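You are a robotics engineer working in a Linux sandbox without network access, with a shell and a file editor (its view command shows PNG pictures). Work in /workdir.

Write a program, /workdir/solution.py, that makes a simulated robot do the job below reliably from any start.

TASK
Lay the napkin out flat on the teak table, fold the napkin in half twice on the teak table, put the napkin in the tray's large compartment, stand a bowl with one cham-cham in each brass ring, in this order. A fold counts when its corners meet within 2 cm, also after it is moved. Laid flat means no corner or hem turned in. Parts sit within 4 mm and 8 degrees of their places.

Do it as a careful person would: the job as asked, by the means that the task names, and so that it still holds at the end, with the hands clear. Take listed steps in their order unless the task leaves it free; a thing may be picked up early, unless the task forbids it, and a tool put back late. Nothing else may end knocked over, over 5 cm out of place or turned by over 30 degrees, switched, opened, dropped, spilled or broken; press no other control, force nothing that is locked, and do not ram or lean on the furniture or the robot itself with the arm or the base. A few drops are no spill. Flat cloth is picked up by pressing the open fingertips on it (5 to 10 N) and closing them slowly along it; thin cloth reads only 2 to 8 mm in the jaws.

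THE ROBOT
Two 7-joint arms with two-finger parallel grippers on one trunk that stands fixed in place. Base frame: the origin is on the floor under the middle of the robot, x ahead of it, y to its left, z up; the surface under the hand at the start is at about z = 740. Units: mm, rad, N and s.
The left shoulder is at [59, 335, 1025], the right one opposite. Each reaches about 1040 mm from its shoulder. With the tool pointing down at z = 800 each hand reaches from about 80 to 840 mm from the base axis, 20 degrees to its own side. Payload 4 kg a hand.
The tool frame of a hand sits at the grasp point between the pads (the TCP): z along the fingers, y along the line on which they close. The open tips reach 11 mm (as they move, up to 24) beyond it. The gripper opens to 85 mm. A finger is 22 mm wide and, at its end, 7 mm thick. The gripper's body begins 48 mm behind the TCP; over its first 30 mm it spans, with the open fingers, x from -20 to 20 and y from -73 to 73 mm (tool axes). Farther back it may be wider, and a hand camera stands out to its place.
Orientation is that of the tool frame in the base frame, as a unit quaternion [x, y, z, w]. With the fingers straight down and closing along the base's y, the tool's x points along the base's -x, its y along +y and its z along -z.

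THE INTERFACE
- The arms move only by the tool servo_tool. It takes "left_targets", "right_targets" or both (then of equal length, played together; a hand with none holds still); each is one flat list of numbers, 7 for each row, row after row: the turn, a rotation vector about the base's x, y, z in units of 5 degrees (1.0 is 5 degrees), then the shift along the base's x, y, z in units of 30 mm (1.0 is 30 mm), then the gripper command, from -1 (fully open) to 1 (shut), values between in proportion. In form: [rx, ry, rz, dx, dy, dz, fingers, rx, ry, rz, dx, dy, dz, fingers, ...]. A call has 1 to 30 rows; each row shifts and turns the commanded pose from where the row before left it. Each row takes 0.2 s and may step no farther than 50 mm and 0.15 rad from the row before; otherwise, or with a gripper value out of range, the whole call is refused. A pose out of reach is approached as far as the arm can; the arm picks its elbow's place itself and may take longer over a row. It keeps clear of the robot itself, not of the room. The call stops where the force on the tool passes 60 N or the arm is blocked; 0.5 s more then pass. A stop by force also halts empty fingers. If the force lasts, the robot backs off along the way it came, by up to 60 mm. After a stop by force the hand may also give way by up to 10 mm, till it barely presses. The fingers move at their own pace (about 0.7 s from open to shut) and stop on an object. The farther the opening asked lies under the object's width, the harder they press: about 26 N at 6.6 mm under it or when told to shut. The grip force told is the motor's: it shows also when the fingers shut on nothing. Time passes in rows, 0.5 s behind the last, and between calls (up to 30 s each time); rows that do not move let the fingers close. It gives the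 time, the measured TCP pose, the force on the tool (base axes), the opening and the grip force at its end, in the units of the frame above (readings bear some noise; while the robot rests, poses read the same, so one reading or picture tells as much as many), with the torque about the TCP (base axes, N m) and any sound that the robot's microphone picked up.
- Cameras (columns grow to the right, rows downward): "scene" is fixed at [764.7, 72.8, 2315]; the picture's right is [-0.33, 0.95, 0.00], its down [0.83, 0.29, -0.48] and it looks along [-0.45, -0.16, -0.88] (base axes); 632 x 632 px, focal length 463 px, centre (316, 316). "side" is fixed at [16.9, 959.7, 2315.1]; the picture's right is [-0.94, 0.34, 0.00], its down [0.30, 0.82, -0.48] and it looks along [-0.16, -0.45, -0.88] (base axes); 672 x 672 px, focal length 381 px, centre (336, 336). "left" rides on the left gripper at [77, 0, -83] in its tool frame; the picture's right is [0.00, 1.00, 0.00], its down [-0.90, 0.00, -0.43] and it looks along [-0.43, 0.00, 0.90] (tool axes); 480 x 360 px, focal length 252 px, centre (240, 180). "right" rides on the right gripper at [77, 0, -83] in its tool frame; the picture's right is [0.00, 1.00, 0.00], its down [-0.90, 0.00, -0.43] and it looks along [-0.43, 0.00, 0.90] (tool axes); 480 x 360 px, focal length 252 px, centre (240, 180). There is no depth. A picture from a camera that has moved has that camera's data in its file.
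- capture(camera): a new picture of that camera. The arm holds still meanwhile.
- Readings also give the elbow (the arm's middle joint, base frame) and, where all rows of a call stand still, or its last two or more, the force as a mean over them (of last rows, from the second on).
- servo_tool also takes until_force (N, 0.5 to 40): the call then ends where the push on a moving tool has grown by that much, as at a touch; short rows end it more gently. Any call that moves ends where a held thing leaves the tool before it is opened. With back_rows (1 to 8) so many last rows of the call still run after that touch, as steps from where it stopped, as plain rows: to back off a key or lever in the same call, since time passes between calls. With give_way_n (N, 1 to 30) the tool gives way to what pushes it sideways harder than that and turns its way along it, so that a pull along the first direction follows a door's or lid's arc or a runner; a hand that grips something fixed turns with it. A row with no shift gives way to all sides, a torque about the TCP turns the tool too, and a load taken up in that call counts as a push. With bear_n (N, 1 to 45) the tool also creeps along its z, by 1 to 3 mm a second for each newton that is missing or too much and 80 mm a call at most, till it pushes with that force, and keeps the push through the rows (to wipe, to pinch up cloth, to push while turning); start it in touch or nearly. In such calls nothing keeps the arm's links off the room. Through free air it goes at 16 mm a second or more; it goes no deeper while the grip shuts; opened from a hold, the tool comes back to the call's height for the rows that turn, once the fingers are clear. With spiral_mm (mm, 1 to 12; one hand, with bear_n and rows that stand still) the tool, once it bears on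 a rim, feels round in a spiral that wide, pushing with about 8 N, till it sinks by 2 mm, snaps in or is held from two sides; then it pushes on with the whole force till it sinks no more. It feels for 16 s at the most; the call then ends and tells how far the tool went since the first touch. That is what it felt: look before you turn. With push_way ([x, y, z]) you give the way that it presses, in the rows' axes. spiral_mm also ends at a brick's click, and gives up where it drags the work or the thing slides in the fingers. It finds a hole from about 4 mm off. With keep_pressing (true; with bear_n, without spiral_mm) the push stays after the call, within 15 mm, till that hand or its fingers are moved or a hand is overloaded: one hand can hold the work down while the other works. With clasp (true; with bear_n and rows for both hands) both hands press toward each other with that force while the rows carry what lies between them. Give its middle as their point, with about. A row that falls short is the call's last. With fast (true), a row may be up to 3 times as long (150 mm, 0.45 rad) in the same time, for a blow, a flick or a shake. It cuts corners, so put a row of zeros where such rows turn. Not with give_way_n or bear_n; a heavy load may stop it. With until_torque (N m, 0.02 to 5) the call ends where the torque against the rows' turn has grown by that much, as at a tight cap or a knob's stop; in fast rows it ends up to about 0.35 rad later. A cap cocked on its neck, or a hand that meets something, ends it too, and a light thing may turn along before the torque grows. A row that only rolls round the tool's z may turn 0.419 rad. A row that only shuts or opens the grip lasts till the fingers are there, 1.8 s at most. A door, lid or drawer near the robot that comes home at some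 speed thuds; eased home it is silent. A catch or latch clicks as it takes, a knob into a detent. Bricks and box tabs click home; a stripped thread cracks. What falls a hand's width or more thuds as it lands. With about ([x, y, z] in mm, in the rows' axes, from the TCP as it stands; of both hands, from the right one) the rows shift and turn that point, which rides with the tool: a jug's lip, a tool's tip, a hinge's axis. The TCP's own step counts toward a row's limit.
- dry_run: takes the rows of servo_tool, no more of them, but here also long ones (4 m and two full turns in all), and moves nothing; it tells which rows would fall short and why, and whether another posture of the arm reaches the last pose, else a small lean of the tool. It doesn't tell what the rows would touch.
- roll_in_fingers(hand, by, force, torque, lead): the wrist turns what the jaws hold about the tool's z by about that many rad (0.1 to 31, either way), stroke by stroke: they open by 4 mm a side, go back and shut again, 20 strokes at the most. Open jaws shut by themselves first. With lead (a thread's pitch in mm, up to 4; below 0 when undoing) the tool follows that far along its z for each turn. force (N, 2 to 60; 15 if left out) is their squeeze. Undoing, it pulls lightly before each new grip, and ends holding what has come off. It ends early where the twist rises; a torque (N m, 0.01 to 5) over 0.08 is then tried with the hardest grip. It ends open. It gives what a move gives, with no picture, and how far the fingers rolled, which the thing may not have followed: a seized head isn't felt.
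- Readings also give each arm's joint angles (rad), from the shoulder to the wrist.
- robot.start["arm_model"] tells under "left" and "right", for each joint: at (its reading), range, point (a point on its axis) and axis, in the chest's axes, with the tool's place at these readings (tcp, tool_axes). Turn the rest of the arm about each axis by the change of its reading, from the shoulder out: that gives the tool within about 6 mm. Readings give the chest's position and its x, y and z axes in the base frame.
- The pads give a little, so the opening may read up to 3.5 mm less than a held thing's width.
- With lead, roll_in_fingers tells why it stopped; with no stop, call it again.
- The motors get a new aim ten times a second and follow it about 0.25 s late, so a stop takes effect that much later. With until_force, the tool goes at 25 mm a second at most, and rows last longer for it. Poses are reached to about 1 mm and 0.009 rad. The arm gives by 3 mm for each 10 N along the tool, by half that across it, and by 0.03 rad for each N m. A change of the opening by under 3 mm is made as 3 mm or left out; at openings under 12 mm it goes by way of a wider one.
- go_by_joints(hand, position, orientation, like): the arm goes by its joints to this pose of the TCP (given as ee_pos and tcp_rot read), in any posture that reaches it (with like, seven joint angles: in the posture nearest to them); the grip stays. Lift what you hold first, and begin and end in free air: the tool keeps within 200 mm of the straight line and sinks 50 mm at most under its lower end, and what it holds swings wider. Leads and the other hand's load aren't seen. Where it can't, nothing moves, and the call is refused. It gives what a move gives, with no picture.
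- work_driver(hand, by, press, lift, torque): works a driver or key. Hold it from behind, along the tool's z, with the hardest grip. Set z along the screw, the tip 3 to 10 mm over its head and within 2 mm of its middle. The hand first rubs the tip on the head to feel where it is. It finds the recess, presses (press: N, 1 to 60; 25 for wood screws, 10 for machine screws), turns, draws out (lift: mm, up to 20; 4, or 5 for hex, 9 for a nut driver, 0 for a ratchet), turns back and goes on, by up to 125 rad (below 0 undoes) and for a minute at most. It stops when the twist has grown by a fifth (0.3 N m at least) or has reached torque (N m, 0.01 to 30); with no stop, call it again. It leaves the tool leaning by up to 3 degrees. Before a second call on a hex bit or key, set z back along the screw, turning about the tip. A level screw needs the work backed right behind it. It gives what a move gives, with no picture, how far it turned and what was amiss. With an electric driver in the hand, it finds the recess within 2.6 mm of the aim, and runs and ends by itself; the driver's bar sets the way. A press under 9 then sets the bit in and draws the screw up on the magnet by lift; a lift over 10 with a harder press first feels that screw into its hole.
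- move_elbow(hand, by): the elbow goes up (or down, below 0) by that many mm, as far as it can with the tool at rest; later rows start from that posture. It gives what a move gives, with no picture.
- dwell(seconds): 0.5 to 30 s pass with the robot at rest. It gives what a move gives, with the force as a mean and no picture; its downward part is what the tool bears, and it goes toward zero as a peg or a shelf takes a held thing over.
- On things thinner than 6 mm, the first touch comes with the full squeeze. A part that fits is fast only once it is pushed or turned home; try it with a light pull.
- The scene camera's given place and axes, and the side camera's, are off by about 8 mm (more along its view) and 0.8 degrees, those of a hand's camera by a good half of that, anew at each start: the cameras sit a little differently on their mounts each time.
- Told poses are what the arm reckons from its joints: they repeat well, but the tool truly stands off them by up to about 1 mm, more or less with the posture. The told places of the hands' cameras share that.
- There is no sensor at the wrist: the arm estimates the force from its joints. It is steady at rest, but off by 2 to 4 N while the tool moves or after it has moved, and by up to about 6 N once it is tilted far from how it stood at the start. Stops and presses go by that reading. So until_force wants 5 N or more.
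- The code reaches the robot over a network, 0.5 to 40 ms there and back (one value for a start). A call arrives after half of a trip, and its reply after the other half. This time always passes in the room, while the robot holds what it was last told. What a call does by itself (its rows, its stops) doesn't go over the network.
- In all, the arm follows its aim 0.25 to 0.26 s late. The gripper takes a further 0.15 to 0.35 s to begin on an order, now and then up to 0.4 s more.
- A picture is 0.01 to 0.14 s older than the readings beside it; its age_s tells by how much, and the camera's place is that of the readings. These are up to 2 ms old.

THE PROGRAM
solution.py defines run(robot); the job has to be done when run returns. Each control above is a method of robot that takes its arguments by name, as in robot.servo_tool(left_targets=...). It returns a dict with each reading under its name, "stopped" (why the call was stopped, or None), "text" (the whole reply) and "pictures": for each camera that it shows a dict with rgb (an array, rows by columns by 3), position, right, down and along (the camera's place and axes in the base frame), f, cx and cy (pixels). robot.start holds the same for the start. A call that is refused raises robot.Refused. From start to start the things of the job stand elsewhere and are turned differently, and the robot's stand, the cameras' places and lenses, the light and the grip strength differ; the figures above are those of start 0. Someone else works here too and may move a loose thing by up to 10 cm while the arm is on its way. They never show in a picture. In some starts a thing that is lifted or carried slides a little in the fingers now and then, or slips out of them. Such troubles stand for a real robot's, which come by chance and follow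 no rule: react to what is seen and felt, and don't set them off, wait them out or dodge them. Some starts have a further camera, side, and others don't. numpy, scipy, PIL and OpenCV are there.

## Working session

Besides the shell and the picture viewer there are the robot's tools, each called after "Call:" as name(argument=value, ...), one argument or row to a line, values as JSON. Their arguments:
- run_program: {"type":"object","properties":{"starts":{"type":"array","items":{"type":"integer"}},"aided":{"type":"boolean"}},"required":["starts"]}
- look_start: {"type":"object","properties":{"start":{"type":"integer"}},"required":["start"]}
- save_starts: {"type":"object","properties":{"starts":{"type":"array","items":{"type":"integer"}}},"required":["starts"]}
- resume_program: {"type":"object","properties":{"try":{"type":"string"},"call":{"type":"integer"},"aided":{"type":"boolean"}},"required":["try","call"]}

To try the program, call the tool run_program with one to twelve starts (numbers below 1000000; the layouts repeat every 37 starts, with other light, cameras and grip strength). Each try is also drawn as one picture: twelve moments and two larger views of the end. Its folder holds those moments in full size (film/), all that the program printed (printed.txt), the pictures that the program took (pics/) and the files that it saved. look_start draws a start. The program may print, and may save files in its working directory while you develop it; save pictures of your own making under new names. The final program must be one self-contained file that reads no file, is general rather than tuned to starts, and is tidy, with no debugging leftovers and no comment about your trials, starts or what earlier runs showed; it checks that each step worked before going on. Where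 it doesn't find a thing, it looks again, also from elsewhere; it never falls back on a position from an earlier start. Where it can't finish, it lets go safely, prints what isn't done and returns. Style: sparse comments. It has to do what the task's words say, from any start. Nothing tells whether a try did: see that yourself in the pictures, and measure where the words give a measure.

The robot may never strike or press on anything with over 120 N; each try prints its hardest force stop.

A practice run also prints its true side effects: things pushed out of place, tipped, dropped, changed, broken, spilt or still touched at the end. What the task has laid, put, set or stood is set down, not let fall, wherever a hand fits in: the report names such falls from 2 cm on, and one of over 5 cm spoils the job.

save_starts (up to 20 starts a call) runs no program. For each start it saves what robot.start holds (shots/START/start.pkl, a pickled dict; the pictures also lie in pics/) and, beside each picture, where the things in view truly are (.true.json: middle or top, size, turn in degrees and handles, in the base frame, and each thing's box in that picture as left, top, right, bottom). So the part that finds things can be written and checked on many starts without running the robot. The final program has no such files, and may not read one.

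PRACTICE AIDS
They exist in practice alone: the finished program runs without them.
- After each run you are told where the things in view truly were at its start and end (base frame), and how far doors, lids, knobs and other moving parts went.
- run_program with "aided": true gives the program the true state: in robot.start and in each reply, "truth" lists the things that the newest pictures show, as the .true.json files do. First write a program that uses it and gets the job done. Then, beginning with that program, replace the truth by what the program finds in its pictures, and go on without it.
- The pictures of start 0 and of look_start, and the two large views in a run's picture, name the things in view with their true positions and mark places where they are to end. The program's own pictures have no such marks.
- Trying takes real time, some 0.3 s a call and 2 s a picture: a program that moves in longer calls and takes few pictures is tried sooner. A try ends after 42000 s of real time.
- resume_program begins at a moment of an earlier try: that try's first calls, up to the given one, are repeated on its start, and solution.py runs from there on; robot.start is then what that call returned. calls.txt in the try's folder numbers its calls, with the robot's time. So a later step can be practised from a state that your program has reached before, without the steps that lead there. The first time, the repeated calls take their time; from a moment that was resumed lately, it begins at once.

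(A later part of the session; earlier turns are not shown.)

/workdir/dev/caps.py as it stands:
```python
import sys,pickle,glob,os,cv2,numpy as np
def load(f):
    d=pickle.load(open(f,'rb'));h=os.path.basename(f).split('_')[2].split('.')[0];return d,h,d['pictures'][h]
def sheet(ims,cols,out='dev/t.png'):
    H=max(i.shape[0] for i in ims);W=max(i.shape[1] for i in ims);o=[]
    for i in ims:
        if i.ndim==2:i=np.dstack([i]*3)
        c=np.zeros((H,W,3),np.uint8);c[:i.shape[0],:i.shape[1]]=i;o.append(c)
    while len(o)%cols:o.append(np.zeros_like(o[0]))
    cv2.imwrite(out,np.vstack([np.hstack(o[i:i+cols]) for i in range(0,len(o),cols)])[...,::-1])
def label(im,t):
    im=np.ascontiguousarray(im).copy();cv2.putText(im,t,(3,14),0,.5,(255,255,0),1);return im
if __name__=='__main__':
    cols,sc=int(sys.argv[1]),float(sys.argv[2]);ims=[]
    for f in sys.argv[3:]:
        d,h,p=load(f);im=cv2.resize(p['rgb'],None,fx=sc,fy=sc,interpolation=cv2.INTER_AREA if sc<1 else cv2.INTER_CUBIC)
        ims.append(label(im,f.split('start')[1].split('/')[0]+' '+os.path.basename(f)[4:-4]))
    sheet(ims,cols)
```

```bash
cd /workdir; cat dev/p2.py; cat dev/x41.py dev/x42.py dev/tail.py; cat dev/b.sh dev/r.sh
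```

```text
# ---------------------------------------------------------------- arms

def pose(xy, z, yaw, width, lean=(0, 0)):
    """Place of the fingertips, turn about the vertical, lean of the fingers toward x and y (degrees), and opening."""
    return np.array([xy[0], xy[1], z, yaw, lean[0], lean[1], width], float)


def changed(p, shift=(0, 0), z=None, width=None):
    return pose(p[:2] + shift, p[2] if z is None else z, p[3], p[6] if width is None else width, p[4:6])


def tool_frame(p):
    turn = Rotation.from_rotvec(np.radians([p[5], -p[4], 0])) * Rotation.from_euler('z', p[3], degrees=True) * DOWN
    beyond = np.sqrt(57 ** 2 - (p[6] / 2 - 6.3) ** 2) - 32.7
    return p[:3] - beyond * turn.apply([0, 0, 1]), turn


def posture(hand, p):
    """Joint angles for a pose with the elbow up, or None where the pose is out of easy reach."""
    tcp, turn = tool_frame(p)
    fingers = turn.apply([0, 0, 1])
    wrist = tcp - WRIST * fingers - SHOULDER[hand]
    span = norm(wrist)
    if not 265 < span < 716:
        return None
    upper = np.arccos(wrist[2] / span) - np.arccos((UPPER_ARM ** 2 + span ** 2 - FOREARM ** 2) / (2 * UPPER_ARM * span))
    elbow = np.arccos((span ** 2 - UPPER_ARM ** 2 - FOREARM ** 2) / (2 * UPPER_ARM * FOREARM))
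    bend = np.arccos(np.clip(np.append(np.sin(upper + elbow) * unit(wrist[:2]), np.cos(upper + elbow)) @ fingers, -1, 1))
    if bend > np.radians(107):
        return None
    swing, roll = SIDE[hand] * np.radians([heading(wrist), p[3] - heading(wrist)])
    return np.array([-swing, upper, 0, elbow, 0, bend, np.pi - roll])


def reaches(hand, p):
    return posture(hand, p) is not None


def leaned(hand, p, along=None, most=66):
    """The pose with the least extra lean that brings it into reach."""
    along = unit(p[:2] - SHOULDER[hand][:2]) if along is None else along
    for lean in sorted(range(-most, most + 1, 2), key=abs):
        tried = pose(p, p[2], p[3], p[6], p[4:6] + lean * along)
        if reaches(hand, tried):
            return tried
    raise Trouble(f'a place is out of the {hand} hand\'s reach')


def yaws(hand, xy, yaw, period):
    """All turns of that kind that the wrist can take at this place."""
    outward = heading(np.asarray(xy[:2]) - SHOULDER[hand][:2])
    return [turn for turn in yaw % period + np.arange(-720, 720, period) if 12 < SIDE[hand] * (turn - outward) < 348]


def nearest(values, to):
    return min(values, key=lambda value: norm(value - to))


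def view(hand, at, distance, yaw):
    """An open hand whose camera has this point in the clear part of its picture, as steeply as the arm allows."""
    outward = unit(at[:2] - SHOULDER[hand][:2])
    for lean in sorted(range(-30, 67, 3), key=abs):
        p = pose((0, 0), 0, yaw, OPEN, lean * outward - 10 * way(yaw))
        tcp, turn = tool_frame(p)
        p[:3] = at - turn.apply(CAMERA_AT + distance * np.array([-0.174, 0, 0.985])) - tcp
        if reaches(hand, p):
            return p
    raise Trouble(f'the {hand} camera cannot get a place into view')


def aside(hand):
    return leaned(hand, pose((300, 620 * SIDE[hand]), 1030, 100 * SIDE[hand], OPEN))


def foremost(p):
    """How far ahead the hand's camera, fingers or wrist come."""
    tcp, turn = tool_frame(p)
    return tcp[0] + max(turn.apply([CAMERA_AT, (0, 45, 0), (0, -45, 0), (0, 0, -150), (0, 0, -WRIST)])[:, 0] + (32, 20, 20, 55, 55))


def gap_between(first, second):
    """Room between two upright hands, each taken as discs for its wrist, camera and knuckles."""
    radii = np.array([54, 42, 25, 25])
    discs = [p[:2] + np.array([(0, 0), -77 * way(p[3]), 38 * way(p[3] + 90), 38 * way(p[3] - 90)]) for p in (first, second)]
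    return (np.linalg.norm(discs[0][:, None] - discs[1], axis=-1) - radii - radii[:, None]).min()


class Arms:
    """Both arms, moved through poses. A leg maps hands to poses; it may also give a step (mm) and a least count of rows."""

    def __init__(self, robot):
        self.robot, self.reading = robot, dict(robot.start)
        self.offsets = {hand: mount_offset(robot.start['pictures'][hand]) for hand in HANDS}
        self.pose = {hand: self.measured(hand, OPEN) for hand in HANDS}
        self.drift, self.wall = {}, np.inf

    def measured(self, hand, width):
        turn, tcp = Rotation.from_quat(self.reading[hand + '_tcp_rot']), np.array(self.reading[hand + '_ee_pos'])
        fingers = turn.apply([0, 0, 1])
        p = pose((0, 0), 0, 0, width, np.degrees(np.arccos(np.clip(-fingers[2], -1, 1))) * unit(fingers[:2]))
        origin, unturned = tool_frame(p)
        yaw = np.degrees((turn * unturned.inv()).as_rotvec() @ -fingers)
        rough = heading(tcp - WRIST * fingers - SHOULDER[hand])
        rough += SIDE[hand] * (180 - np.degrees(self.reading[hand + '_joint angles'][6]))
        p[:4] = *(tcp - origin), yaw + 360 * round((rough - yaw) / 360)
        return p

    def width(self, hand):
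        return self.reading[hand + '_grip_width']

    def force(self, hand):
        return np.array(self.reading[hand + '_ft_force'])

    def look(self, hand, past_fingers=False):
        return Shot(self.robot.capture(camera=hand)['pictures'][hand], self.offsets[hand], past_fingers)

    def move(self, *legs, rest=0):
        hands = [hand for hand in HANDS if any(hand in leg for leg in legs)]
        path = [{hand: self.pose[hand] for hand in hands}]
        for leg in legs:
            start = path[-1]
            change = {hand: leg.get(hand, start[hand]) - start[hand] for hand in hands}
            shift = max(norm(tool_frame(start[hand] + change[hand])[0] - tool_frame(start[hand])[0]) for hand in hands)
            turn = max(abs(change[hand][3]) + norm(change[hand][4:6]) for hand in hands)
            count = int(np.ceil(max(leg.get('rows', 1), shift / leg.get('step', 43), turn / 8.4)))
            path += [{hand: start[hand] + change[hand] * (k + 1) / count for hand in hands} for k in range(count)]
        if any(foremost(p) > max(self.wall, foremost(path[0][hand])) for poses in path for hand, p in poses.items()):
            raise Trouble('a hand would come too near the wall')
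        path += path[-1:] * rest
        for first in range(0, len(path) - 1, 30):
            self.play(path[first:first + 31])
        self.drift.update({hand: 0.7 * (self.reading[hand + '_ee_pos'] - tool_frame(p)[0]).clip(-5, 5)
                           for hand, p in path[-1].items() if rest and p[2] > CLOTH + 20})

    def play(self, path):
        rows = {}
        for hand in path[0]:
            frames = [tool_frame(poses[hand]) for poses in path]
            frames[0] = frames[0][0] + self.drift.pop(hand, 0), frames[0][1]
            rows[hand + '_targets'] = [
                float(value) for (here, turn), (there, new_turn), poses in zip(frames, frames[1:], path[1:])
                for value in (*(new_turn * turn.inv()).as_rotvec(degrees=True) / 5, *(there - here) / 30,
                              np.clip(1 - 2 * poses[hand][6] / OPEN, -1, 1))]
        self.follow(path[-1], self.robot.servo_tool, **rows)

    def follow(self, targets, control, **arguments):
        try:
            self.reading.update(control(**arguments))
        except self.robot.Refused as refusal:
            raise Trouble(f'a move was refused: {refusal}') from None
        short = any(norm(tool_frame(p)[0] - self.reading[hand + '_ee_pos']) > 12 for hand, p in targets.items())
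        if short or self.reading['stopped'] or 'out of reach' in self.reading['text']:
            self.pose.update({hand: self.measured(hand, p[6]) for hand, p in targets.items()})
            raise Trouble(self.reading['stopped'] or 'a hand fell short')
        self.pose.update(targets)

    def route(self, start, targets):
        """Legs along straight lines, leaning where the way leaves easy reach."""
        count = 1 + int(max(norm(p[:3] - start[hand][:3]) for hand, p in targets.items()) / 130)
        return [{hand: leaned(hand, start[hand] + (p - start[hand]) * (k + 1) / count) for hand, p in targets.items()}
                for k in range(count)]

    def travel(self, targets):
        """Takes empty hands over all that is on the table. A hand with no target steps aside."""
        targets = {hand: targets.get(hand, aside(hand)) for hand in HANDS}

        def high(poses):
            return {hand: leaned(hand, changed(p, z=max(p[2], CLEAR))) for hand, p in poses.items()}

        if min(p[2] for p in self.pose.values()) < CLEAR - 1:
            self.move(high(self.pose))
        above = high(targets)
        try:
            self.move(*self.route(self.pose, above), rest=1)
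            astray = [hand for hand in HANDS if abs(self.reading[hand + '_joint angles'][2]) > 1.5]
        except Trouble:
            astray = sorted(HANDS, key=lambda hand: SIDE[hand] * (self.pose[hand][1] - above[hand][1]))
        for hand in astray:
            tcp, turn = tool_frame(above[hand])
            self.drift.pop(hand, None)
            self.follow({hand: above[hand]}, self.robot.go_by_joints, hand=hand, position=tcp.tolist(),
                        orientation=turn.as_quat().tolist(), like=posture(hand, above[hand]).tolist())
        if astray or min(p[2] for p in targets.values()) < CLEAR:
            self.move(targets, rest=2)
def true_corners(robot):
    rep = robot.r.capture(camera='left'); D['calls'] += 1
    t = [t for t in rep.get('truth', []) if t['name'] == 'napkin']
    return np.array(t[0]['own_corners'], float) if t else np.full((4, 3), 0.0)
def rel(K, axes):
    K = K[D['order']]; uv = ((K[:, :2] - K[2, :2]) @ axes.T).round().astype(int)
    return 'max %d  A %s B %s D %s z %s' % (max(meet(K)), uv[0], uv[1], uv[3], (K[:, 2] - 740).round().astype(int))
def say(s, what):
    K = true_corners(D['robot']); log('STAGE', what, rel(K, s.axes), 'C', K[D['order'][2]][:2].round().astype(int), 'w', [D['arms'].width(h) for h in HANDS])
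traced(Folder, 'align', 'inset')
LIMIT, SERVE, ONCE, PEEK = 420, False, True, True
def wrap(robot):
    D['robot'] = robot
    last = lambda: np.array(D['truth']['napkin'][0]['own_corners'], float)
    _p, _l, _g, _pl = Folder.pinch, Folder.landing, Folder.let_pleats_go, Folder.plough
    def pinch(s, grips, *a, **k):
        _p(s, grips, *a, **k)
        if D['step'] == 'stow': say(s, 'stow held')
        if D['step'] in ('stow', 'fold_second') and PEEK: [s.arms.look(h) for h in grips]
    def landing(s, hold, end, along, sides):
        r = _l(s, hold, end, along, sides); say(s, 'aim %s %.1f' % ((r[1] - end).round(), heading(r[2]) - heading(along))); return r
    def go(s, *a):
        say(s, 'placed'); _g(s, *a); say(s, 'freed')
        if PEEK: [s.arms.look(h) for h in HANDS]
    def plough(s, *a):
        _pl(s, *a); say(s, 'ploughed')
        if PEEK: [s.arms.look(h) for h in HANDS]
    Folder.pinch, Folder.landing, Folder.let_pleats_go, Folder.plough = pinch, landing, go, plough
    _a = Folder.attempt
    def attempt(s, step, cloth):
        name = step.__name__
        if D['t'] > LIMIT and name == 'open_up': raise Trouble('enough')
        if name == 'fold_first':
            D['order'] = [int(np.argmin(np.linalg.norm(last()[:, :2] - cloth.quadrangle()[i], axis=1))) for i in ((0, 3, 2, 1) if cloth.shear() < 0 else (3, 0, 1, 2))]
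            log('ORDER', D['order'], 'shear', round(cloth.shear()))
        cloth = _a(s, step, cloth)
        rect = np.sort(cv2.minAreaRect(cloth.outline.astype('f'))[1]).round().astype(int)
        if name == 'fold_first':
            K = last()[D['order']]; f = lambda d: np.append(s.axes @ d[:2], d[2]).round().astype(int)
            log('RESULT strip', 'crease', s.CREASE, 'u', int(s.axes[0, 1]), 'B-A', f(K[1] - K[0]), 'C-D', f(K[2] - K[3]), 'len', round(norm(K[1] - K[2])), round(norm(K[0] - K[3])), 'rect', rect, 'skew', round(cloth.skew()), 'C', K[2])
        if name in ('fold_second', 'align', 'smooth', 'stow'):
            axes = cloth.square(s.axes)[1]
            log('RESULT', name[-6:], rel(last(), axes), 'short', cloth.shortfall(s.axes).round().astype(int), 'rect', rect, 'v', round(heading(axes[1])))
        return cloth
    Folder.attempt = attempt
    _fs = Folder.fold_and_stow
    def fs(s):
        if D['t'] > LIMIT or D.get('once'): raise Trouble('enough')
        D['once'] = ONCE
        _fs(s)
    Folder.fold_and_stow = fs
    if not SERVE: Server.serve = lambda s: None
def trial(robot):
    Folder.CREASE = bool(START % 2)
    wrap(robot); _run(robot)
def trial(robot):
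    scene, folder = resumed(robot)
    wrap(robot)
    cloth = scene.look_at_napkin()
    cloth = folder.attempt(folder.fold_second, cloth)
    cloth = folder.tidy(folder.attempt(folder.align, cloth))
    cloth = folder.tidy(folder.attempt(folder.stow, cloth))


# ======== practice only
import os, pickle, time, traceback, functools
np.set_printoptions(precision=1, suppress=True, linewidth=200)
LOG = open('log.txt', 'w', buffering=1)
RUN, START = int(os.path.basename(os.getcwd()).split('_')[0]), int(os.getcwd().split('start')[-1].split('_')[0])
D = dict(n=0, depth=0, calls=0, truth={}, step='', t=0, scene=None)
def log(*a): print(' ' * D['depth'] + ' '.join(str(x) for x in a), file=LOG)
def meet(q):
    q = np.array(q); return [round(norm(q[i] - q[j])) for i, j in ((0, 1), (1, 2), (2, 3), (3, 0), (0, 2), (1, 3))]
class Proxy:
    def __init__(s, r): s.r = r; s.start = r.start; s.Refused = r.Refused
    def __getattr__(s, name):
        def call(**kw):
            D['calls'] += 1; rep = getattr(s.r, name)(**kw); D['t'] = rep.get('time', D['t'])
            if name == 'capture':
                h = kw['camera']; f = f"cap_{D['n']:03d}_{h}_{D['step']}.pkl"; D['n'] += 1
                pickle.dump(dict(D['arms'].reading, **rep, offsets=D['arms'].offsets), open(f, 'wb'))
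                for t in rep.get('truth', []): D['truth'][t['name']] = [u for u in rep['truth'] if u['name'] == t['name']]
                log(f"#{D['calls']}", f)
            else:
                hs = [h for h in HANDS if h + '_targets' in kw or kw.get('hand') == h]
                odd = [l[:200] for l in rep['text'].split('\n') if 'out of reach' in l or 'sound' in l or 'heard' in l]
                log(f"#{D['calls']}", name[:5], rep['time'], *(f"{h[0]} {np.array(rep[h + '_ee_pos'])} F{np.array(rep[h + '_ft_force'])} w{rep[h + '_grip_width']}/{rep[h + '_grip_force']}" for h in hs), rep['stopped'] or '', odd or '')
            return rep
        return call
def traced(cls, *names):
    for name in names:
        def wrap(f, name=name):
            @functools.wraps(f)
            def g(s, *a, **k):
                if name in ('spread', 'toss', 'fold_first', 'fold_second', 'stow', 'smooth', 'serve') and D['scene']:
                    save = dict(axes=getattr(s, 'axes', None), order=D.get('order'), offsets=D['arms'].offsets, pose=D['arms'].pose, **{x: getattr(D['scene'], x) for x in ('table', 'tray', 'plate', 'bowls', 'napkin')})
                    pickle.dump(save, open(f"state_{D['calls']}_{name}.pkl", 'wb'))
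                log('>', name, *[x for x in a if isinstance(x, (str, int, float, dict, np.ndarray)) and 'Corner' not in str(x)]); D['depth'] += 1; old = D['step']; D['step'] = name
                try: r = f(s, *a, **k)
                except Trouble as e: log('TROUBLE', e); D['last'] = name + '!'; raise
                finally: D['depth'] -= 1; D['step'] = old
                T = D['truth']
                if name == 'look_at_napkin':
                    log('= cloth', r.centre, 'area %.3f' % (r.area / NAPKIN ** 2), r.whole, 'flat', r.lies_flat(), 'rect', np.sort(cv2.minAreaRect(r.outline.astype('f'))[1]), 'quad', r.quadrangle().round().astype(int).tolist(), [(k.place.round().astype(int).tolist(), round(float(k.square), 2), round(float(k.pattern), 2)) for k in r.corners])
                    if 'napkin' in T: t = T['napkin'][0]; log('= TRUE', np.array(t['own_corners']).astype(int).tolist(), t['lies_open'], t['top_z'], 'meet', meet(t['own_corners']))
                    D['looks'] = D.get('looks', 0) + 1
                    pickle.dump(dict(rgb=r.plan.rgb.astype('u1'), origin=r.plan.origin, outline=r.outline, corners=[(k.place, k.square, k.pattern) for k in r.corners], truth=T.get('napkin'), after=D.get('last', '') + D.get('tag', '')), open(f"cloth_{D['looks']:02d}.pkl", 'wb'))
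                elif name == 'survey':
                    log('= table', s.table.ravel(), 'tray', s.tray.ravel(), 'plate', s.plate, 'bowls', *s.bowls, 'napkin', s.napkin)
                    log('= TRUE', {n: [t['centre'][:2] for t in T.get(n, [])] for n in ('teal tray', 'sweets plate', 'steel katori bowl')})
                elif name == 'find_bowl': log('= bowl', s.scene.bowls[a[1]], r, 'rings', *s.rings, 'TRUE', [t['centre'] for t in T.get('steel katori bowl', [])])
                elif r is not None and name != 'lay_flat': log('=', r)
                if name in ('spread', 'pull_apart', 'toss', 'fold_first', 'fold_second', 'stow', 'smooth'): D['last'] = name + (' '.join(map(str, a[1:])) if name == 'spread' else '')
                return r
            return g
        setattr(cls, name, wrap(getattr(cls, name)))
traced(Scene, 'survey', 'look_at_napkin')
traced(Server, 'find_bowl', 'find_loose_sweet', 'fill', 'move_bowl', 'find_places', 'stand', 'serve', 'push_plate', 'put_back')
traced(Folder, 'centred', 'pinch', 'pull_apart', 'spread', 'toss', 'let_go', 'fold_first', 'fold_second', 'stow', 'smooth')
_arms, _scene = Arms.__init__, Scene.__init__
def _a(s, robot): D['arms'] = s; _arms(s, robot)
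def _s(s, arms): D['scene'] = s; _scene(s, arms)
Arms.__init__, Scene.__init__ = _a, _s
_run = run
def run(robot):
    t = time.time()
    try: globals().get('trial', _run)(Proxy(robot))
    except Exception as e: log(traceback.format_exc()); print('EXC', repr(e))
    log('real', round(time.time() - t))
#!/bin/bash
cd /workdir; for d in runs/$1_*; do echo "== ${d##*start} $(grep -c '> spread' $d/log.txt) spreads $(grep -h ORDER $d/log.txt | tr -d ' ' | tr '\n' ' ')"; grep -hE "${2:-RESULT|TROUB|Error}" $d/log.txt | sed 's/^ *//; s/RESULT //; s/STAGE /  /; s/  */ /g; s/\[ /[/g' | cut -c1-120 | head -${3:-12}; done
#!/bin/bash
# r.sh run n: stage lines + last n pictures of each hand
cd /workdir; date +%T; d=$(ls -d runs/$1_* | tail -1); grep -hE 'STAGE|RESULT|TROUB|Error' $d/log.txt | sed 's/^ *//' | cut -c1-160
python3 dev/z.py $2 ${4:-0.8} 60 20 420 300 $(ls $d/cap_*left_${3:-fold_second}.pkl | tail -$2) $(ls $d/cap_*right_${3:-fold_second}.pkl | tail -$2)
```

```bash
cd /workdir; cat dev/p3.py | sed -n 1,135p; cat dev/f4.py dev/z.py dev/emb.py dev/mk.sh
```

```text
# ---------------------------------------------------------------- the table

class Scene:
    """What was last seen on the teak table."""

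    def __init__(self, arms):
        self.arms = arms
        self.table = self.tray = self.plate = self.napkin = None
        self.bowls, self.shots, self.serving = [], [], False

    def look_pair(self, centre, spread, distance):
        self.arms.travel({hand: view(hand, np.array([centre[0], centre[1] + spread * side, TABLE]), distance, 90 * side)
                          for hand, side in SIDE.items()})
        return [self.arms.look(hand) for hand in HANDS]

    def look_at(self, hand, at, distance, yaw=None):
        """A plan of the level of this point, from a camera above it."""
        if yaw is None:
            yaw = nearest(yaws(hand, at, self.arms.pose[hand][3], 10), self.arms.pose[hand][3])
        self.arms.travel({hand: view(hand, at, distance, yaw)})
        return Plan([self.arms.look(hand)], at[2], at, 0.5 * distance, distance / 300)

    def look_wide(self, centre):
        self.shots += self.look_pair((np.clip(centre[0] - 60, 450, 640), np.clip(centre[1], -280, 330)), 300, 500)

    def find_top(self):
        """Looks down from above the table's middle, as far as that is known, until the middle stays where it is."""
        first = [Shot(self.arms.robot.start['pictures'][hand], self.arms.offsets[hand]) for hand in HANDS]
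        aim = None
        for blind in ((600, 0), (600, -250), (600, 300), (450, 0)):
            self.table = find_table(Plan(self.shots + first, TABLE, (600, 0), (500, 900), 4))
            centre = blind if self.table is None else self.table.mean(0)
            if aim is not None and norm(np.subtract(centre, aim)) < 90:
                return
            aim = centre
            self.look_wide(aim)
        if self.table is None:
            raise Trouble('the teak table cannot be found')

    def survey(self):
        self.shots = []
        for shift in ((0, 0), (-120, 50), (120, -50)):
            if self.table is None:
                self.find_top()
            else:
                self.look_wide(self.table.mean(0) + shift)
            self.arms.wall = self.table[1, 0] + 5
            near = self.table.mean(0) - (70, 0) + shift if self.napkin is None or any(shift) else self.napkin
            self.shots += self.look_pair(near, 95, 340)
            missing = self.take_stock()
            if not missing:
                return
        raise Trouble(f'{missing} cannot be found')

    def take_stock(self):
        """Finds the things in the survey's shots; tells what is missing."""
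        area = self.table.mean(0), (self.table[1] - self.table[0]) / 2 + 30, 1.5
        plan = Plan(self.shots, TRAY_RIM, *area)
        tray, plates = find_tray(plan, inside(self.table, plan.xy, 20)), find_dishes(plan, PLATE_RADIUS, inside(self.table, plan.xy, 30))
        if tray is None or not plates:
            return 'the tray' if plates else 'the plate'
        self.tray, self.plate = tray, plates[0]
        plan = Plan(self.shots, TABLE + BOWL_HEIGHT, *area)
        bowls = find_dishes(plan, BOWL_RADIUS, inside(self.table, plan.xy, 15) & ~plan.within(self.plate, 90))
        bowls = [bowl for bowl in bowls if self.serving or not inside(tray, bowl)]
        if len(bowls) < 2:
            return 'a bowl'
        self.bowls = bowls[:2]
        plan = Plan(self.shots, CLOTH, *area)
        try:
            self.napkin = Cloth(plan, self.off_dishes(plan)).centre
        except Trouble:
            return 'the napkin'

    def dishes(self):
        return [(self.plate, PLATE_RADIUS)] + [(bowl, BOWL_RADIUS) for bowl in self.bowls]

    def off_dishes(self, plan):
        return np.all([inside(self.table, plan.xy, -20)] + [~plan.within(c, radius + 6) for c, radius in self.dishes()], 0)

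    def disturbed(self, shots, cloth):
        """Whether a dish or the tray shows where there was none."""
        for z, radius, known in ((PLATE_RIM, PLATE_RADIUS, [self.plate]), (TABLE + BOWL_HEIGHT, BOWL_RADIUS, self.bowls)):
            plan = Plan(shots, z, self.napkin, 300, 1.5)
            allowed = inside(self.table, plan.xy, 20) & ~inside(self.tray, plan.xy) & (cloth.plan.at(cloth.mask, plan.xy) < 0.5)
            found = find_dishes(plan, radius, allowed & (radius == PLATE_RADIUS or ~plan.within(self.plate, 90)))
            if any(norm(nearest(known, centre) - centre) > 25 for centre in found):
                return True
        return (plan.teal & inside(self.table, plan.xy) & ~inside(self.tray, plan.xy, -25)).sum() * plan.scale ** 2 > 1500

    def look_at_napkin(self, shots=None):
        for distance in (340, 340, 440, 520, 340):
            if distance > 500:
                self.survey()
            shots = shots or self.look_pair(self.napkin, 0.28 * distance, distance)
            with contextlib.suppress(Trouble):
                plan = Plan(shots, CLOTH, self.napkin, 260, 1.0)
                cloth = Cloth(plan, self.off_dishes(plan))
                self.napkin = cloth.centre
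                if cloth.whole:
                    if self.disturbed(shots, cloth):
                        self.survey()
                    return cloth
            shots = None
        raise Trouble('the napkin cannot be seen whole')

    def floor(self, xy):
        if inside(self.tray, xy):
            return TRAY_FLOOR
        return PLATE_FLOOR if norm(xy - self.plate) < PLATE_RADIUS - 10 else TABLE

    def free(self, xy, margin):
        """Whether a place is this far from the table's edges, the dishes and the tray's walls."""
        low, high = self.tray
        compartment = np.array([(high[0] - TRAY_SIZE[1], low[1]), high])
        return (inside(self.table, xy, margin) and all(norm(xy - centre) > radius + margin for centre, radius in self.dishes())
                and (not inside(self.tray, xy, -margin) or inside(compartment, xy, margin + 6)))

    def free_spot(self, bowl, hands, near, leftmost=-np.inf):
        """The free place nearest to a point where these hands can stand and take this bowl."""
        spots = np.mgrid[tuple(slice(low + 65, high - 65, 10) for low, high in self.table.T)].reshape(2, -1).T
        good = ~inside(self.tray, spots, -70) & (spots[:, 1] > leftmost)
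        others = [dish for dish in self.dishes() if norm(dish[0] - bowl) > 30]
        for centre, radius in others + ([] if inside(self.tray, self.napkin) else [(self.napkin, 130)]):
            good &= np.linalg.norm(spots - centre, axis=1) > radius + BOWL_RADIUS + 25
        for hand in hands:
            good &= abs(np.linalg.norm(spots - SHOULDER[hand][:2], axis=1) - 485) < 205
        if not good.any():
            raise Trouble('there is no free place for a bowl')
        return nearest(spots[good], near)


def inside(box, xy, margin=0):
import sys,glob,pickle,cv2,numpy as np,re
sys.path.insert(0,'/workdir/dev')
from caps import sheet,label
# f4.py cols size regex glob [half]: first look after that step in each run
cols,size,what=int(sys.argv[1]),int(sys.argv[2]),sys.argv[3];ims=[];h=int(sys.argv[5]) if len(sys.argv)>5 else 120
for r in sorted(glob.glob(sys.argv[4])):
    for f in sorted(glob.glob(r+'/cloth_*.pkl')):
        d=pickle.load(open(f,'rb'))
        if not re.search(what,d['after']): continue
        im=d['rgb'].astype('f');im=np.ascontiguousarray((255*np.clip(im/np.percentile(im,99),0,1)**.9).astype('u1'))
        lo,hi=d['outline'].min(0),d['outline'].max(0);c=(lo+hi)/2-d['origin'];k=size/(2*h)
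        im=cv2.warpAffine(im,np.array([[k,0,size/2-k*c[1]],[0,k,size/2-k*c[0]]]),(size,size),flags=cv2.INTER_CUBIC)
        px=lambda p:tuple(int(round(v)) for v in ((np.array(p[:2])-d['origin']-c)*k+size/2)[::-1])
        if d['truth']:
            for i,p in enumerate(d['truth'][0]['own_corners']): cv2.circle(im,px(p),3,[(255,0,0),(0,200,0),(0,0,255),(255,0,255)][i],-1)
        ims.append(label(im,f.split('start')[1][:3]));break
sheet(ims,cols)
import sys,os,cv2,numpy as np
sys.path.insert(0,'/workdir/dev')
from caps import *
# z.py cols scale x0 y0 x1 y1 caps...: brightened crops
cols,sc=int(sys.argv[1]),float(sys.argv[2]);x0,y0,x1,y1=map(int,sys.argv[3:7]);ims=[]
for f in sys.argv[7:]:
    d,h,p=load(f);im=p['rgb'][y0:y1,x0:x1].astype('f');im=(255*np.clip(im/np.percentile(im,99.5),0,1)**.65).astype('u1')
    ims.append(label(cv2.resize(im,None,fx=sc,fy=sc,interpolation=cv2.INTER_CUBIC),f.split('runs/')[1][:3]+' '+f.split('start')[1][:3]+' '+os.path.basename(f)[4:-5]))
sheet(ims,cols)
# usage: emb.py state.pkl... -> dev/states.py  (states as literals, keyed by (start, call))
import sys,pickle,base64,re
out={}
for f in sys.argv[1:]:
    s=int(f.split('start')[1].split('/')[0]);out[s]=base64.b64encode(open(f,'rb').read()).decode()
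open('/workdir/dev/states.py','w').write('STATES = '+repr(out)+'''
def resumed(robot):
    import base64
    d = pickle.loads(base64.b64decode(STATES[START]))
    arms = Arms.__new__(Arms); arms.robot, arms.reading, arms.offsets, arms.pose = robot, dict(robot.start), d['offsets'], d['pose']; D['arms'] = arms; arms.drift, arms.wall = {}, d['table'][1, 0] + 5
    scene = Scene(arms)
    for k in ('table', 'tray', 'plate', 'bowls', 'napkin'): setattr(scene, k, d[k])
    folder = Folder(scene, Server(scene)); D['order'] = d.get('order') or ORDERS.get(START)
    folder.axes = np.array([(0., 1), (1, 0)]) if d.get('axes') is None else d['axes']
    return scene, folder
def side_pose(hand, at, direction, distance=300, lean=60):
    d = way(direction); p = pose((0, 0), 0, nearest([direction + 180 + k * 360 for k in (-1, 0, 1)], 180 * SIDE[hand]), OPEN, lean * d)
    tcp, turn = tool_frame(p)
    p[:3] = at - turn.apply(CAMERA_AT + distance * np.array([-0.174, 0, 0.985])) - tcp
    return p
''')
orders={}
for f in sys.argv[1:]:
    m=re.search(r'ORDER (\[.*?\])',open(f.rsplit('/',1)[0]+'/log.txt').read())
    if m: orders[int(f.split('start')[1].split('/')[0])]=eval(m[1])
open('/workdir/dev/states.py','a').write('ORDERS = %r\n'%orders)
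#!/bin/bash
cd /workdir; cat dev/p1.py dev/p2.py dev/p3.py dev/p4.py dev/tail.py "$@" > solution.py; python3 -m py_compile solution.py && wc -l solution.py
```

```bash
cd /workdir; dev/b.sh 095 'STAGE|RESULT|TROUB' 24
```

```text
== 777 6 spreads ORDER[3,2,1,0]shear-1 
strip crease True u 1 B-A [0 1 1] C-D [5 -9 1] len 307 317 rect [157 327] skew 3 C [683. -38. 742.]
 aim [-3. 5.] 0.8 max 152 A [-7 -124] B [-9 -129] D [-5 10] z [59 63 2 1] C [682 -38] w [3.1, 2.8]
 placed max 96 A [0 -81] B [-2 -86] D [-5 9] z [8 12 2 1] C [683 -38] w [3.1, 2.8]
 freed max 87 A [-1 -78] B [0 -78] D [-5 9] z [6 7 2 1] C [683 -38] w [30.4, 30.1]
 ploughed max 88 A [0 -79] B [2 -62] D [-5 9] z [8 8 2 1] C [681 -39] w [85.0, 85.0]
 ploughed max 29 A [6 -18] B [7 -4] D [-5 8] z [8 4 3 1] C [681 -36] w [85.0, 84.7]
 ploughed max 16 A [6 6] B [10 3] D [-5 7] z [4 1 2 1] C [692 -31] w [84.7, 85.0]
second max 16 A [5 7] B [9 5] D [-6 6] z [4 1 2 1] short [10 0] rect [164 165] v 9
align max 15 A [8 3] B [9 4] D [-6 6] z [4 1 2 1] short [3 0] rect [157 171] v 88
 stow held max 17 A [9 2] B [9 5] D [-7 6] z [4 3 1 0] C [524 -48] w [69.6, 2.8]
stow max 13 A [6 -2] B [7 0] D [-4 5] z [8 5 6 5] short [4 1] rect [155 171] v 91
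== 779 5 spreads ORDER[1,0,3,2]shear-3 
strip crease True u 1 B-A [9 4 0] C-D [-4 -6 12] len 306 317 rect [160 326] skew 2 C [631. -137. 754.]
 aim [1. 7.] 2.1 max 144 A [-15 -117] B [-5 -123] D [5 7] z [59 62 15 2] C [626 -137] w [3.3, 3.3]
 placed max 83 A [-10 -69] B [0 -75] D [5 7] z [13 16 15 2] C [625 -136] w [3.3, 3.3]
 freed max 72 A [-6 -66] B [7 -63] D [6 5] z [6 6 13 2] C [627 -137] w [29.9, 30.4]
 ploughed max 20 A [0 -9] B [7 -9] D [4 2] z [17 17 11 1] C [630 -134] w [85.1, 85.1]
 ploughed max 18 A [2 -8] B [9 -11] D [4 0] z [14 14 7 1] C [629 -129] w [85.1, 85.1]
 ploughed max 17 A [4 -9] B [10 -9] D [4 1] z [12 13 7 1] C [630 -125] w [84.7, 85.1]
second max 17 A [6 -8] B [12 -6] D [4 2] z [12 13 7 1] short [6 10] rect [161 172] v 14
align max 16 A [9 -9] B [12 -6] D [4 2] z [11 12 6 1] short [4 13] rect [159 176] v 89
smooth max 16 A [8 -7] B [12 -5] D [3 2] z [12 12 7 1] short [4 4] rect [159 175] v 80
 stow held max 14 A [8 -5] B [12 -4] D [3 2] z [7 8 1 0] C [477 -122] w [70.8, 2.9]
stow max 14 A [6 -2] B [12 -4] D [4 0] z [14 14 10 5] short [0 8] rect [156 179] v 92
== 780 10 spreads 
== 783 1 spreads ORDER[3,2,1,0]shear-13 
strip crease True u 1 B-A [5 -6 1] C-D [1 -9 1] len 312 315 rect [155 325] skew 2 C [670. -141. 742.]
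 aim [0. 6.] 1.8 max 147 A [-30 -129] B [-10 -123] D [-1 9] z [43 60 2 1] C [668 -137] w [2.9, 3.5]
 placed max 102 A [-24 -89] B [-4 -76] D [-1 10] z [4 10 2 1] C [666 -135] w [3.2, 3.5]
 freed max 104 A [-24 -91] B [3 -82] D [-1 10] z [4 6 2 1] C [665 -136] w [30.1, 30.4]
 ploughed max 101 A [-35 -85] B [5 5] D [-1 10] z [6 2 1 1] C [663 -135] w [85.1, 85.1]
 ploughed max 88 A [-33 -65] B [6 5] D [0 10] z [34 2 1 1] C [659 -133] w [85.1, 85.1]
 ploughed max 95 A [-54 -66] B [7 4] D [1 10] z [13 1 1 1] C [653 -125] w [85.1, 84.8]
second max 95 A [-36 -77] B [6 6] D [-2 10] z [13 1 1 1] short [0 0] rect [161 162] v 15
align max 94 A [-38 -78] B [6 5] D [-2 9] z [3 1 1 1] short [0 0] rect [157 167] v 88
TROUBLE the fingers do not hold the cloth
TROUBLE the fingers do not hold the cloth
stow max 93 A [-41 -74] B [6 6] D [-2 9] z [10 1 1 1] short [0 2] rect [157 167] v 87
 stow held max 93 A [-39 -72] B [7 7] D [-2 10] z [22 4 2 0] C [516 -146] w [70.7, 2.6]
stow max 97 A [-40 -80] B [8 4] D [0 8] z [15 6 5 5] short [0 0] rect [158 169] v 88
== 788 1 spreads ORDER[3,2,1,0]shear-20 
strip crease False u 1 B-A [11 -7 0] C-D [6 -11 0] len 312 316 rect [157 330] skew 1 C [722. -92. 741.]
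 aim [-1. 2.] 0.2 max 145 A [-14 -120] B [0 -121] D [-7 12] z [59 59 1 1] C [720 -91] w [3.2, 2.7]
 placed max 90 A [-10 -75] B [3 -76] D [-6 13] z [9 9 1 1] C [719 -92] w [3.2, 2.7]
 freed max 88 A [-13 -75] B [4 -71] D [-6 13] z [5 6 1 1] C [719 -92] w [30.4, 29.9]
 ploughed max 107 A [-31 -91] B [2 -60] D [-6 13] z [4 8 1 1] C [715 -92] w [85.2, 84.8]
 ploughed max 98 A [-35 -83] B [7 -3] D [-5 10] z [4 17 1 1] C [719 -93] w [85.2, 85.2]
 ploughed max 91 A [-47 -69] B [9 0] D [-5 10] z [18 15 1 1] C [724 -93] w [85.2, 85.2]
second max 91 A [-38 -74] B [9 1] D [-6 9] z [18 15 1 1] short [0 0] rect [163 170] v 7
align max 92 A [-43 -74] B [10 0] D [-5 9] z [8 16 1 1] short [0 2] rect [161 169] v 87
TROUBLE the fingers do not hold the cloth
TROUBLE the fingers do not hold the cloth
stow max 95 A [-46 -73] B [12 2] D [-5 8] z [9 13 1 1] short [0 2] rect [161 173] v 86
TROUBLE the fingers do not hold the cloth
TROUBLE the fingers do not hold the cloth
stow max 95 A [-47 -72] B [12 3] D [-5 9] z [10 12 1 1] short [0 2] rect [160 173] v 84
TROUBLE the fingers do not hold the cloth
TROUBLE the fingers do not hold the cloth
stow max 95 A [-48 -70] B [12 4] D [-5 9] z [11 11 1 1] short [0 4] rect [160 173] v 84
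== 790 2 spreads ORDER[3,2,1,0]shear-12 
strip crease False u 1 B-A [1 -10 1] C-D [8 -13 0] len 313 317 rect [169 328] skew -2 C [727. 304. 741.]
 aim [3. 7.] 3.4 max 150 A [-4 -113] B [0 -115] D [-12 21] z [59 63 1 1] C [714 310] w [4.2, 4.9]
 placed max 86 A [2 -59] B [6 -61] D [-12 22] z [8 12 1 1] C [708 309] w [4.2, 4.6]
 freed max 88 A [1 -65] B [5 -64] D [-11 21] z [15 16 1 1] C [708 308] w [30.0, 30.4]
 ploughed max 42 A [10 -10] B [14 -14] D [-11 20] z [2 1 1 1] C [706 309] w [85.1, 85.1]
 ploughed max 42 A [23 18] B [22 -4] D [-14 17] z [1 1 1 1] C [722 305] w [85.1, 85.1]
 ploughed max 41 A [23 20] B [21 -5] D [-14 17] z [1 1 1 1] C [723 303] w [85.1, 85.1]
second max 41 A [20 23] B [22 -2] D [-17 15] z [1 1 1 1] short [7 46] rect [172 177] v 9
align max 40 A [21 20] B [20 0] D [-17 15] z [1 1 1 1] short [5 0] rect [168 183] v 89
TROUBLE the fingers do not hold the cloth
TROUBLE the fingers do not hold the cloth
stow max 42 A [23 25] B [20 -1] D [-17 15] z [2 1 1 1] short [5 0] rect [169 185] v 87
TROUBLE the fingers do not hold the cloth
TROUBLE the fingers do not hold the cloth
stow max 42 A [24 27] B [21 0] D [-16 15] z [3 1 1 1] short [4 0] rect [169 183] v 87
TROUBLE the fingers do not hold the cloth
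TROUBLE the fingers do not hold the cloth
stow max 42 A [25 27] B [21 0] D [-16 15] z [1 1 1 1] short [5 0] rect [170 184] v 87
== 792 1 spreads ORDER[3,2,1,0]shear-17 
strip crease False u 1 B-A [11 -3 0] C-D [2 -6 1] len 312 316 rect [158 330] skew 3 C [624. -35. 742.]
 aim [-8. -9.] -3.0 max 149 A [-17 -134] B [7 -123] D [-1 6] z [50 58 2 1] C [622 -50] w [3.3, 3.3]
 placed max 101 A [-23 -93] B [0 -80] D [-2 6] z [5 7 2 1] C [622 -49] w [3.3, 3.3]
 freed max 99 A [-21 -91] B [-1 -88] D [-2 6] z [7 5 2 1] C [622 -50] w [30.0, 30.3]
 ploughed max 100 A [-23 -90] B [1 -62] D [-2 7] z [11 10 2 1] C [617 -49] w [85.2, 85.2]
 ploughed max 109 A [-16 -102] B [-5 4] D [-2 6] z [6 17 2 1] C [629 -55] w [85.2, 85.2]
 ploughed max 107 A [-18 -100] B [-3 6] D [-2 6] z [8 7 2 1] C [628 -55] w [85.2, 85.2]
second max 107 A [-23 -99] B [-3 6] D [-2 6] z [8 7 2 1] short [2 0] rect [162 171] v -3
align max 109 A [-28 -99] B [-3 6] D [-1 6] z [9 7 2 1] short [0 0] rect [165 165] v 87
 stow held max 110 A [-22 -102] B [-3 6] D [-1 6] z [10 1 1 0] C [467 -41] w [69.6, 2.1]
stow max 116 A [-22 -109] B [-2 5] D [1 4] z [12 10 6 5] short [0 0] rect [166 174] v 91
== 797 8 spreads 
== 798 2 spreads ORDER[3,0,1,2]shear13 
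strip crease False u -1 B-A [4 -13 0] C-D [14 -11 -2] len 315 313 rect [164 328] skew 2 C [631. -333. 742.]
 aim [5. -9.] 1.3 max 147 A [-10 -123] B [0 -123] D [-14 12] z [61 60 2 4] C [628 -334] w [9.9, 3.6]
 placed max 83 A [-5 -69] B [5 -69] D [-14 12] z [10 9 2 4] C [628 -338] w [9.9, 3.9]
 freed max 89 A [-1 -69] B [6 -74] D [-14 12] z [13 14 2 4] C [628 -337] w [30.4, 29.9]
 ploughed max 32 A [-11 -18] B [-3 9] D [-14 12] z [15 18 2 4] C [628 -337] w [84.8, 85.3]
 ploughed max 35 A [5 -16] B [3 11] D [-13 14] z [6 1 1 2] C [626 -342] w [85.3, 84.8]
 ploughed max 40 A [9 -20] B [4 11] D [-11 14] z [5 1 1 2] C [626 -344] w [85.3, 85.3]
second max 40 A [11 -19] B [3 11] D [-12 13] z [5 1 1 2] short [0 28] rect [167 169] v -6
align max 39 A [10 -20] B [4 11] D [-11 13] z [4 1 1 2] short [0 32] rect [166 168] v 90
smooth max 20 A [6 4] B [3 15] D [-11 11] z [8 1 1 1] short [0 13] rect [161 166] v 91
smooth max 18 A [5 7] B [4 16] D [-11 12] z [7 1 1 1] short [0 11] rect [161 165] v 96
 stow held max 17 A [4 8] B [2 16] D [-12 11] z [4 0 1 0] C [555 -234] w [69.7, 1.6]
stow max 19 A [6 1] B [2 16] D [-10 9] z [10 5 5 5] short [0 18] rect [166 166] v 91
smooth max 16 A [6 3] B [3 16] D [-9 9] z [8 5 5 5] short [0 18] rect [163 167] v 99
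smooth max 16 A [5 5] B [3 16] D [-10 9] z [10 5 5 5] short [0 15] rect [164 166] v 101
== 799 5 spreads ORDER[1,0,3,2]shear-6 
strip crease True u 1 B-A [-24 -28 6] C-D [42 -36 0] len 311 317 rect [172 349] skew 3 C [761. -130. 741.]
== 800 1 spreads ORDER[3,2,1,0]shear-9 
strip crease False u 1 B-A [-21 -21 0] C-D [15 -25 0] len 311 316 rect [158 337] skew 0 C [714. 211. 741.]
== 801 3 spreads ORDER[3,0,1,2]shear4 
strip crease True u -1 B-A [15 -1 0] C-D [5 5 1] len 313 307 rect [157 329] skew -1 C [625. -27. 746.]
 aim [-7. 7.] 0.2 max 141 A [-14 -132] B [5 -121] D [-4 -6] z [52 62 4 2] C [622 -17] w [2.7, 4.1]
 placed max 94 A [-20 -92] B [0 -81] D [-3 -6] z [5 14 8 5] C [622 -17] w [3.1, 3.7]
 freed max 96 A [-18 -94] B [0 -80] D [-3 -5] z [7 5 7 4] C [622 -19] w [29.6, 30.3]
 ploughed max 79 A [-17 -76] B [-6 -59] D [-3 -5] z [22 21 7 1] C [620 -18] w [85.3, 85.3]
 ploughed max 21 A [-14 6] B [3 7] D [-5 -2] z [13 1 2 1] C [619 -27] w [84.7, 85.3]
 ploughed max 22 A [-9 17] B [6 11] D [-4 -1] z [13 1 4 1] C [621 -28] w [84.7, 85.3]
second max 22 A [-14 13] B [2 12] D [-3 -2] z [13 1 4 1] short [20 2] rect [161 170] v -19
align max 22 A [-13 13] B [1 13] D [-3 -2] z [13 1 4 1] short [15 3] rect [160 164] v 91
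 stow held max 18 A [-12 13] B [2 14] D [-3 -2] z [4 2 1 0] C [549 42] w [70.0, 2.7]
stow max 21 A [-17 10] B [-2 9] D [-4 -1] z [13 5 6 5] short [16 3] rect [155 165] v 90
```

```bash
cd /workdir; python3 dev/f4.py 4 380 fold_second 'runs/095_*' 110; ls dev/t.png; ls runs/095_start783/cap_*fold_second* runs/095_start783/state*
```

```text
dev/t.png
runs/095_start783/cap_014_left_fold_second.pkl
runs/095_start783/cap_015_right_fold_second.pkl
runs/095_start783/cap_016_left_fold_second.pkl
runs/095_start783/cap_017_right_fold_second.pkl
runs/095_start783/cap_018_left_fold_second.pkl
runs/095_start783/cap_019_right_fold_second.pkl
runs/095_start783/cap_020_left_fold_second.pkl
runs/095_start783/cap_021_right_fold_second.pkl
runs/095_start783/cap_022_left_fold_second.pkl
runs/095_start783/cap_023_right_fold_second.pkl
runs/095_start783/cap_024_left_fold_second.pkl
runs/095_start783/cap_025_right_fold_second.pkl
runs/095_start783/state_113_stow.pkl
runs/095_start783/state_127_stow.pkl
runs/095_start783/state_14_spread.pkl
runs/095_start783/state_34_fold_first.pkl
runs/095_start783/state_53_fold_second.pkl
```

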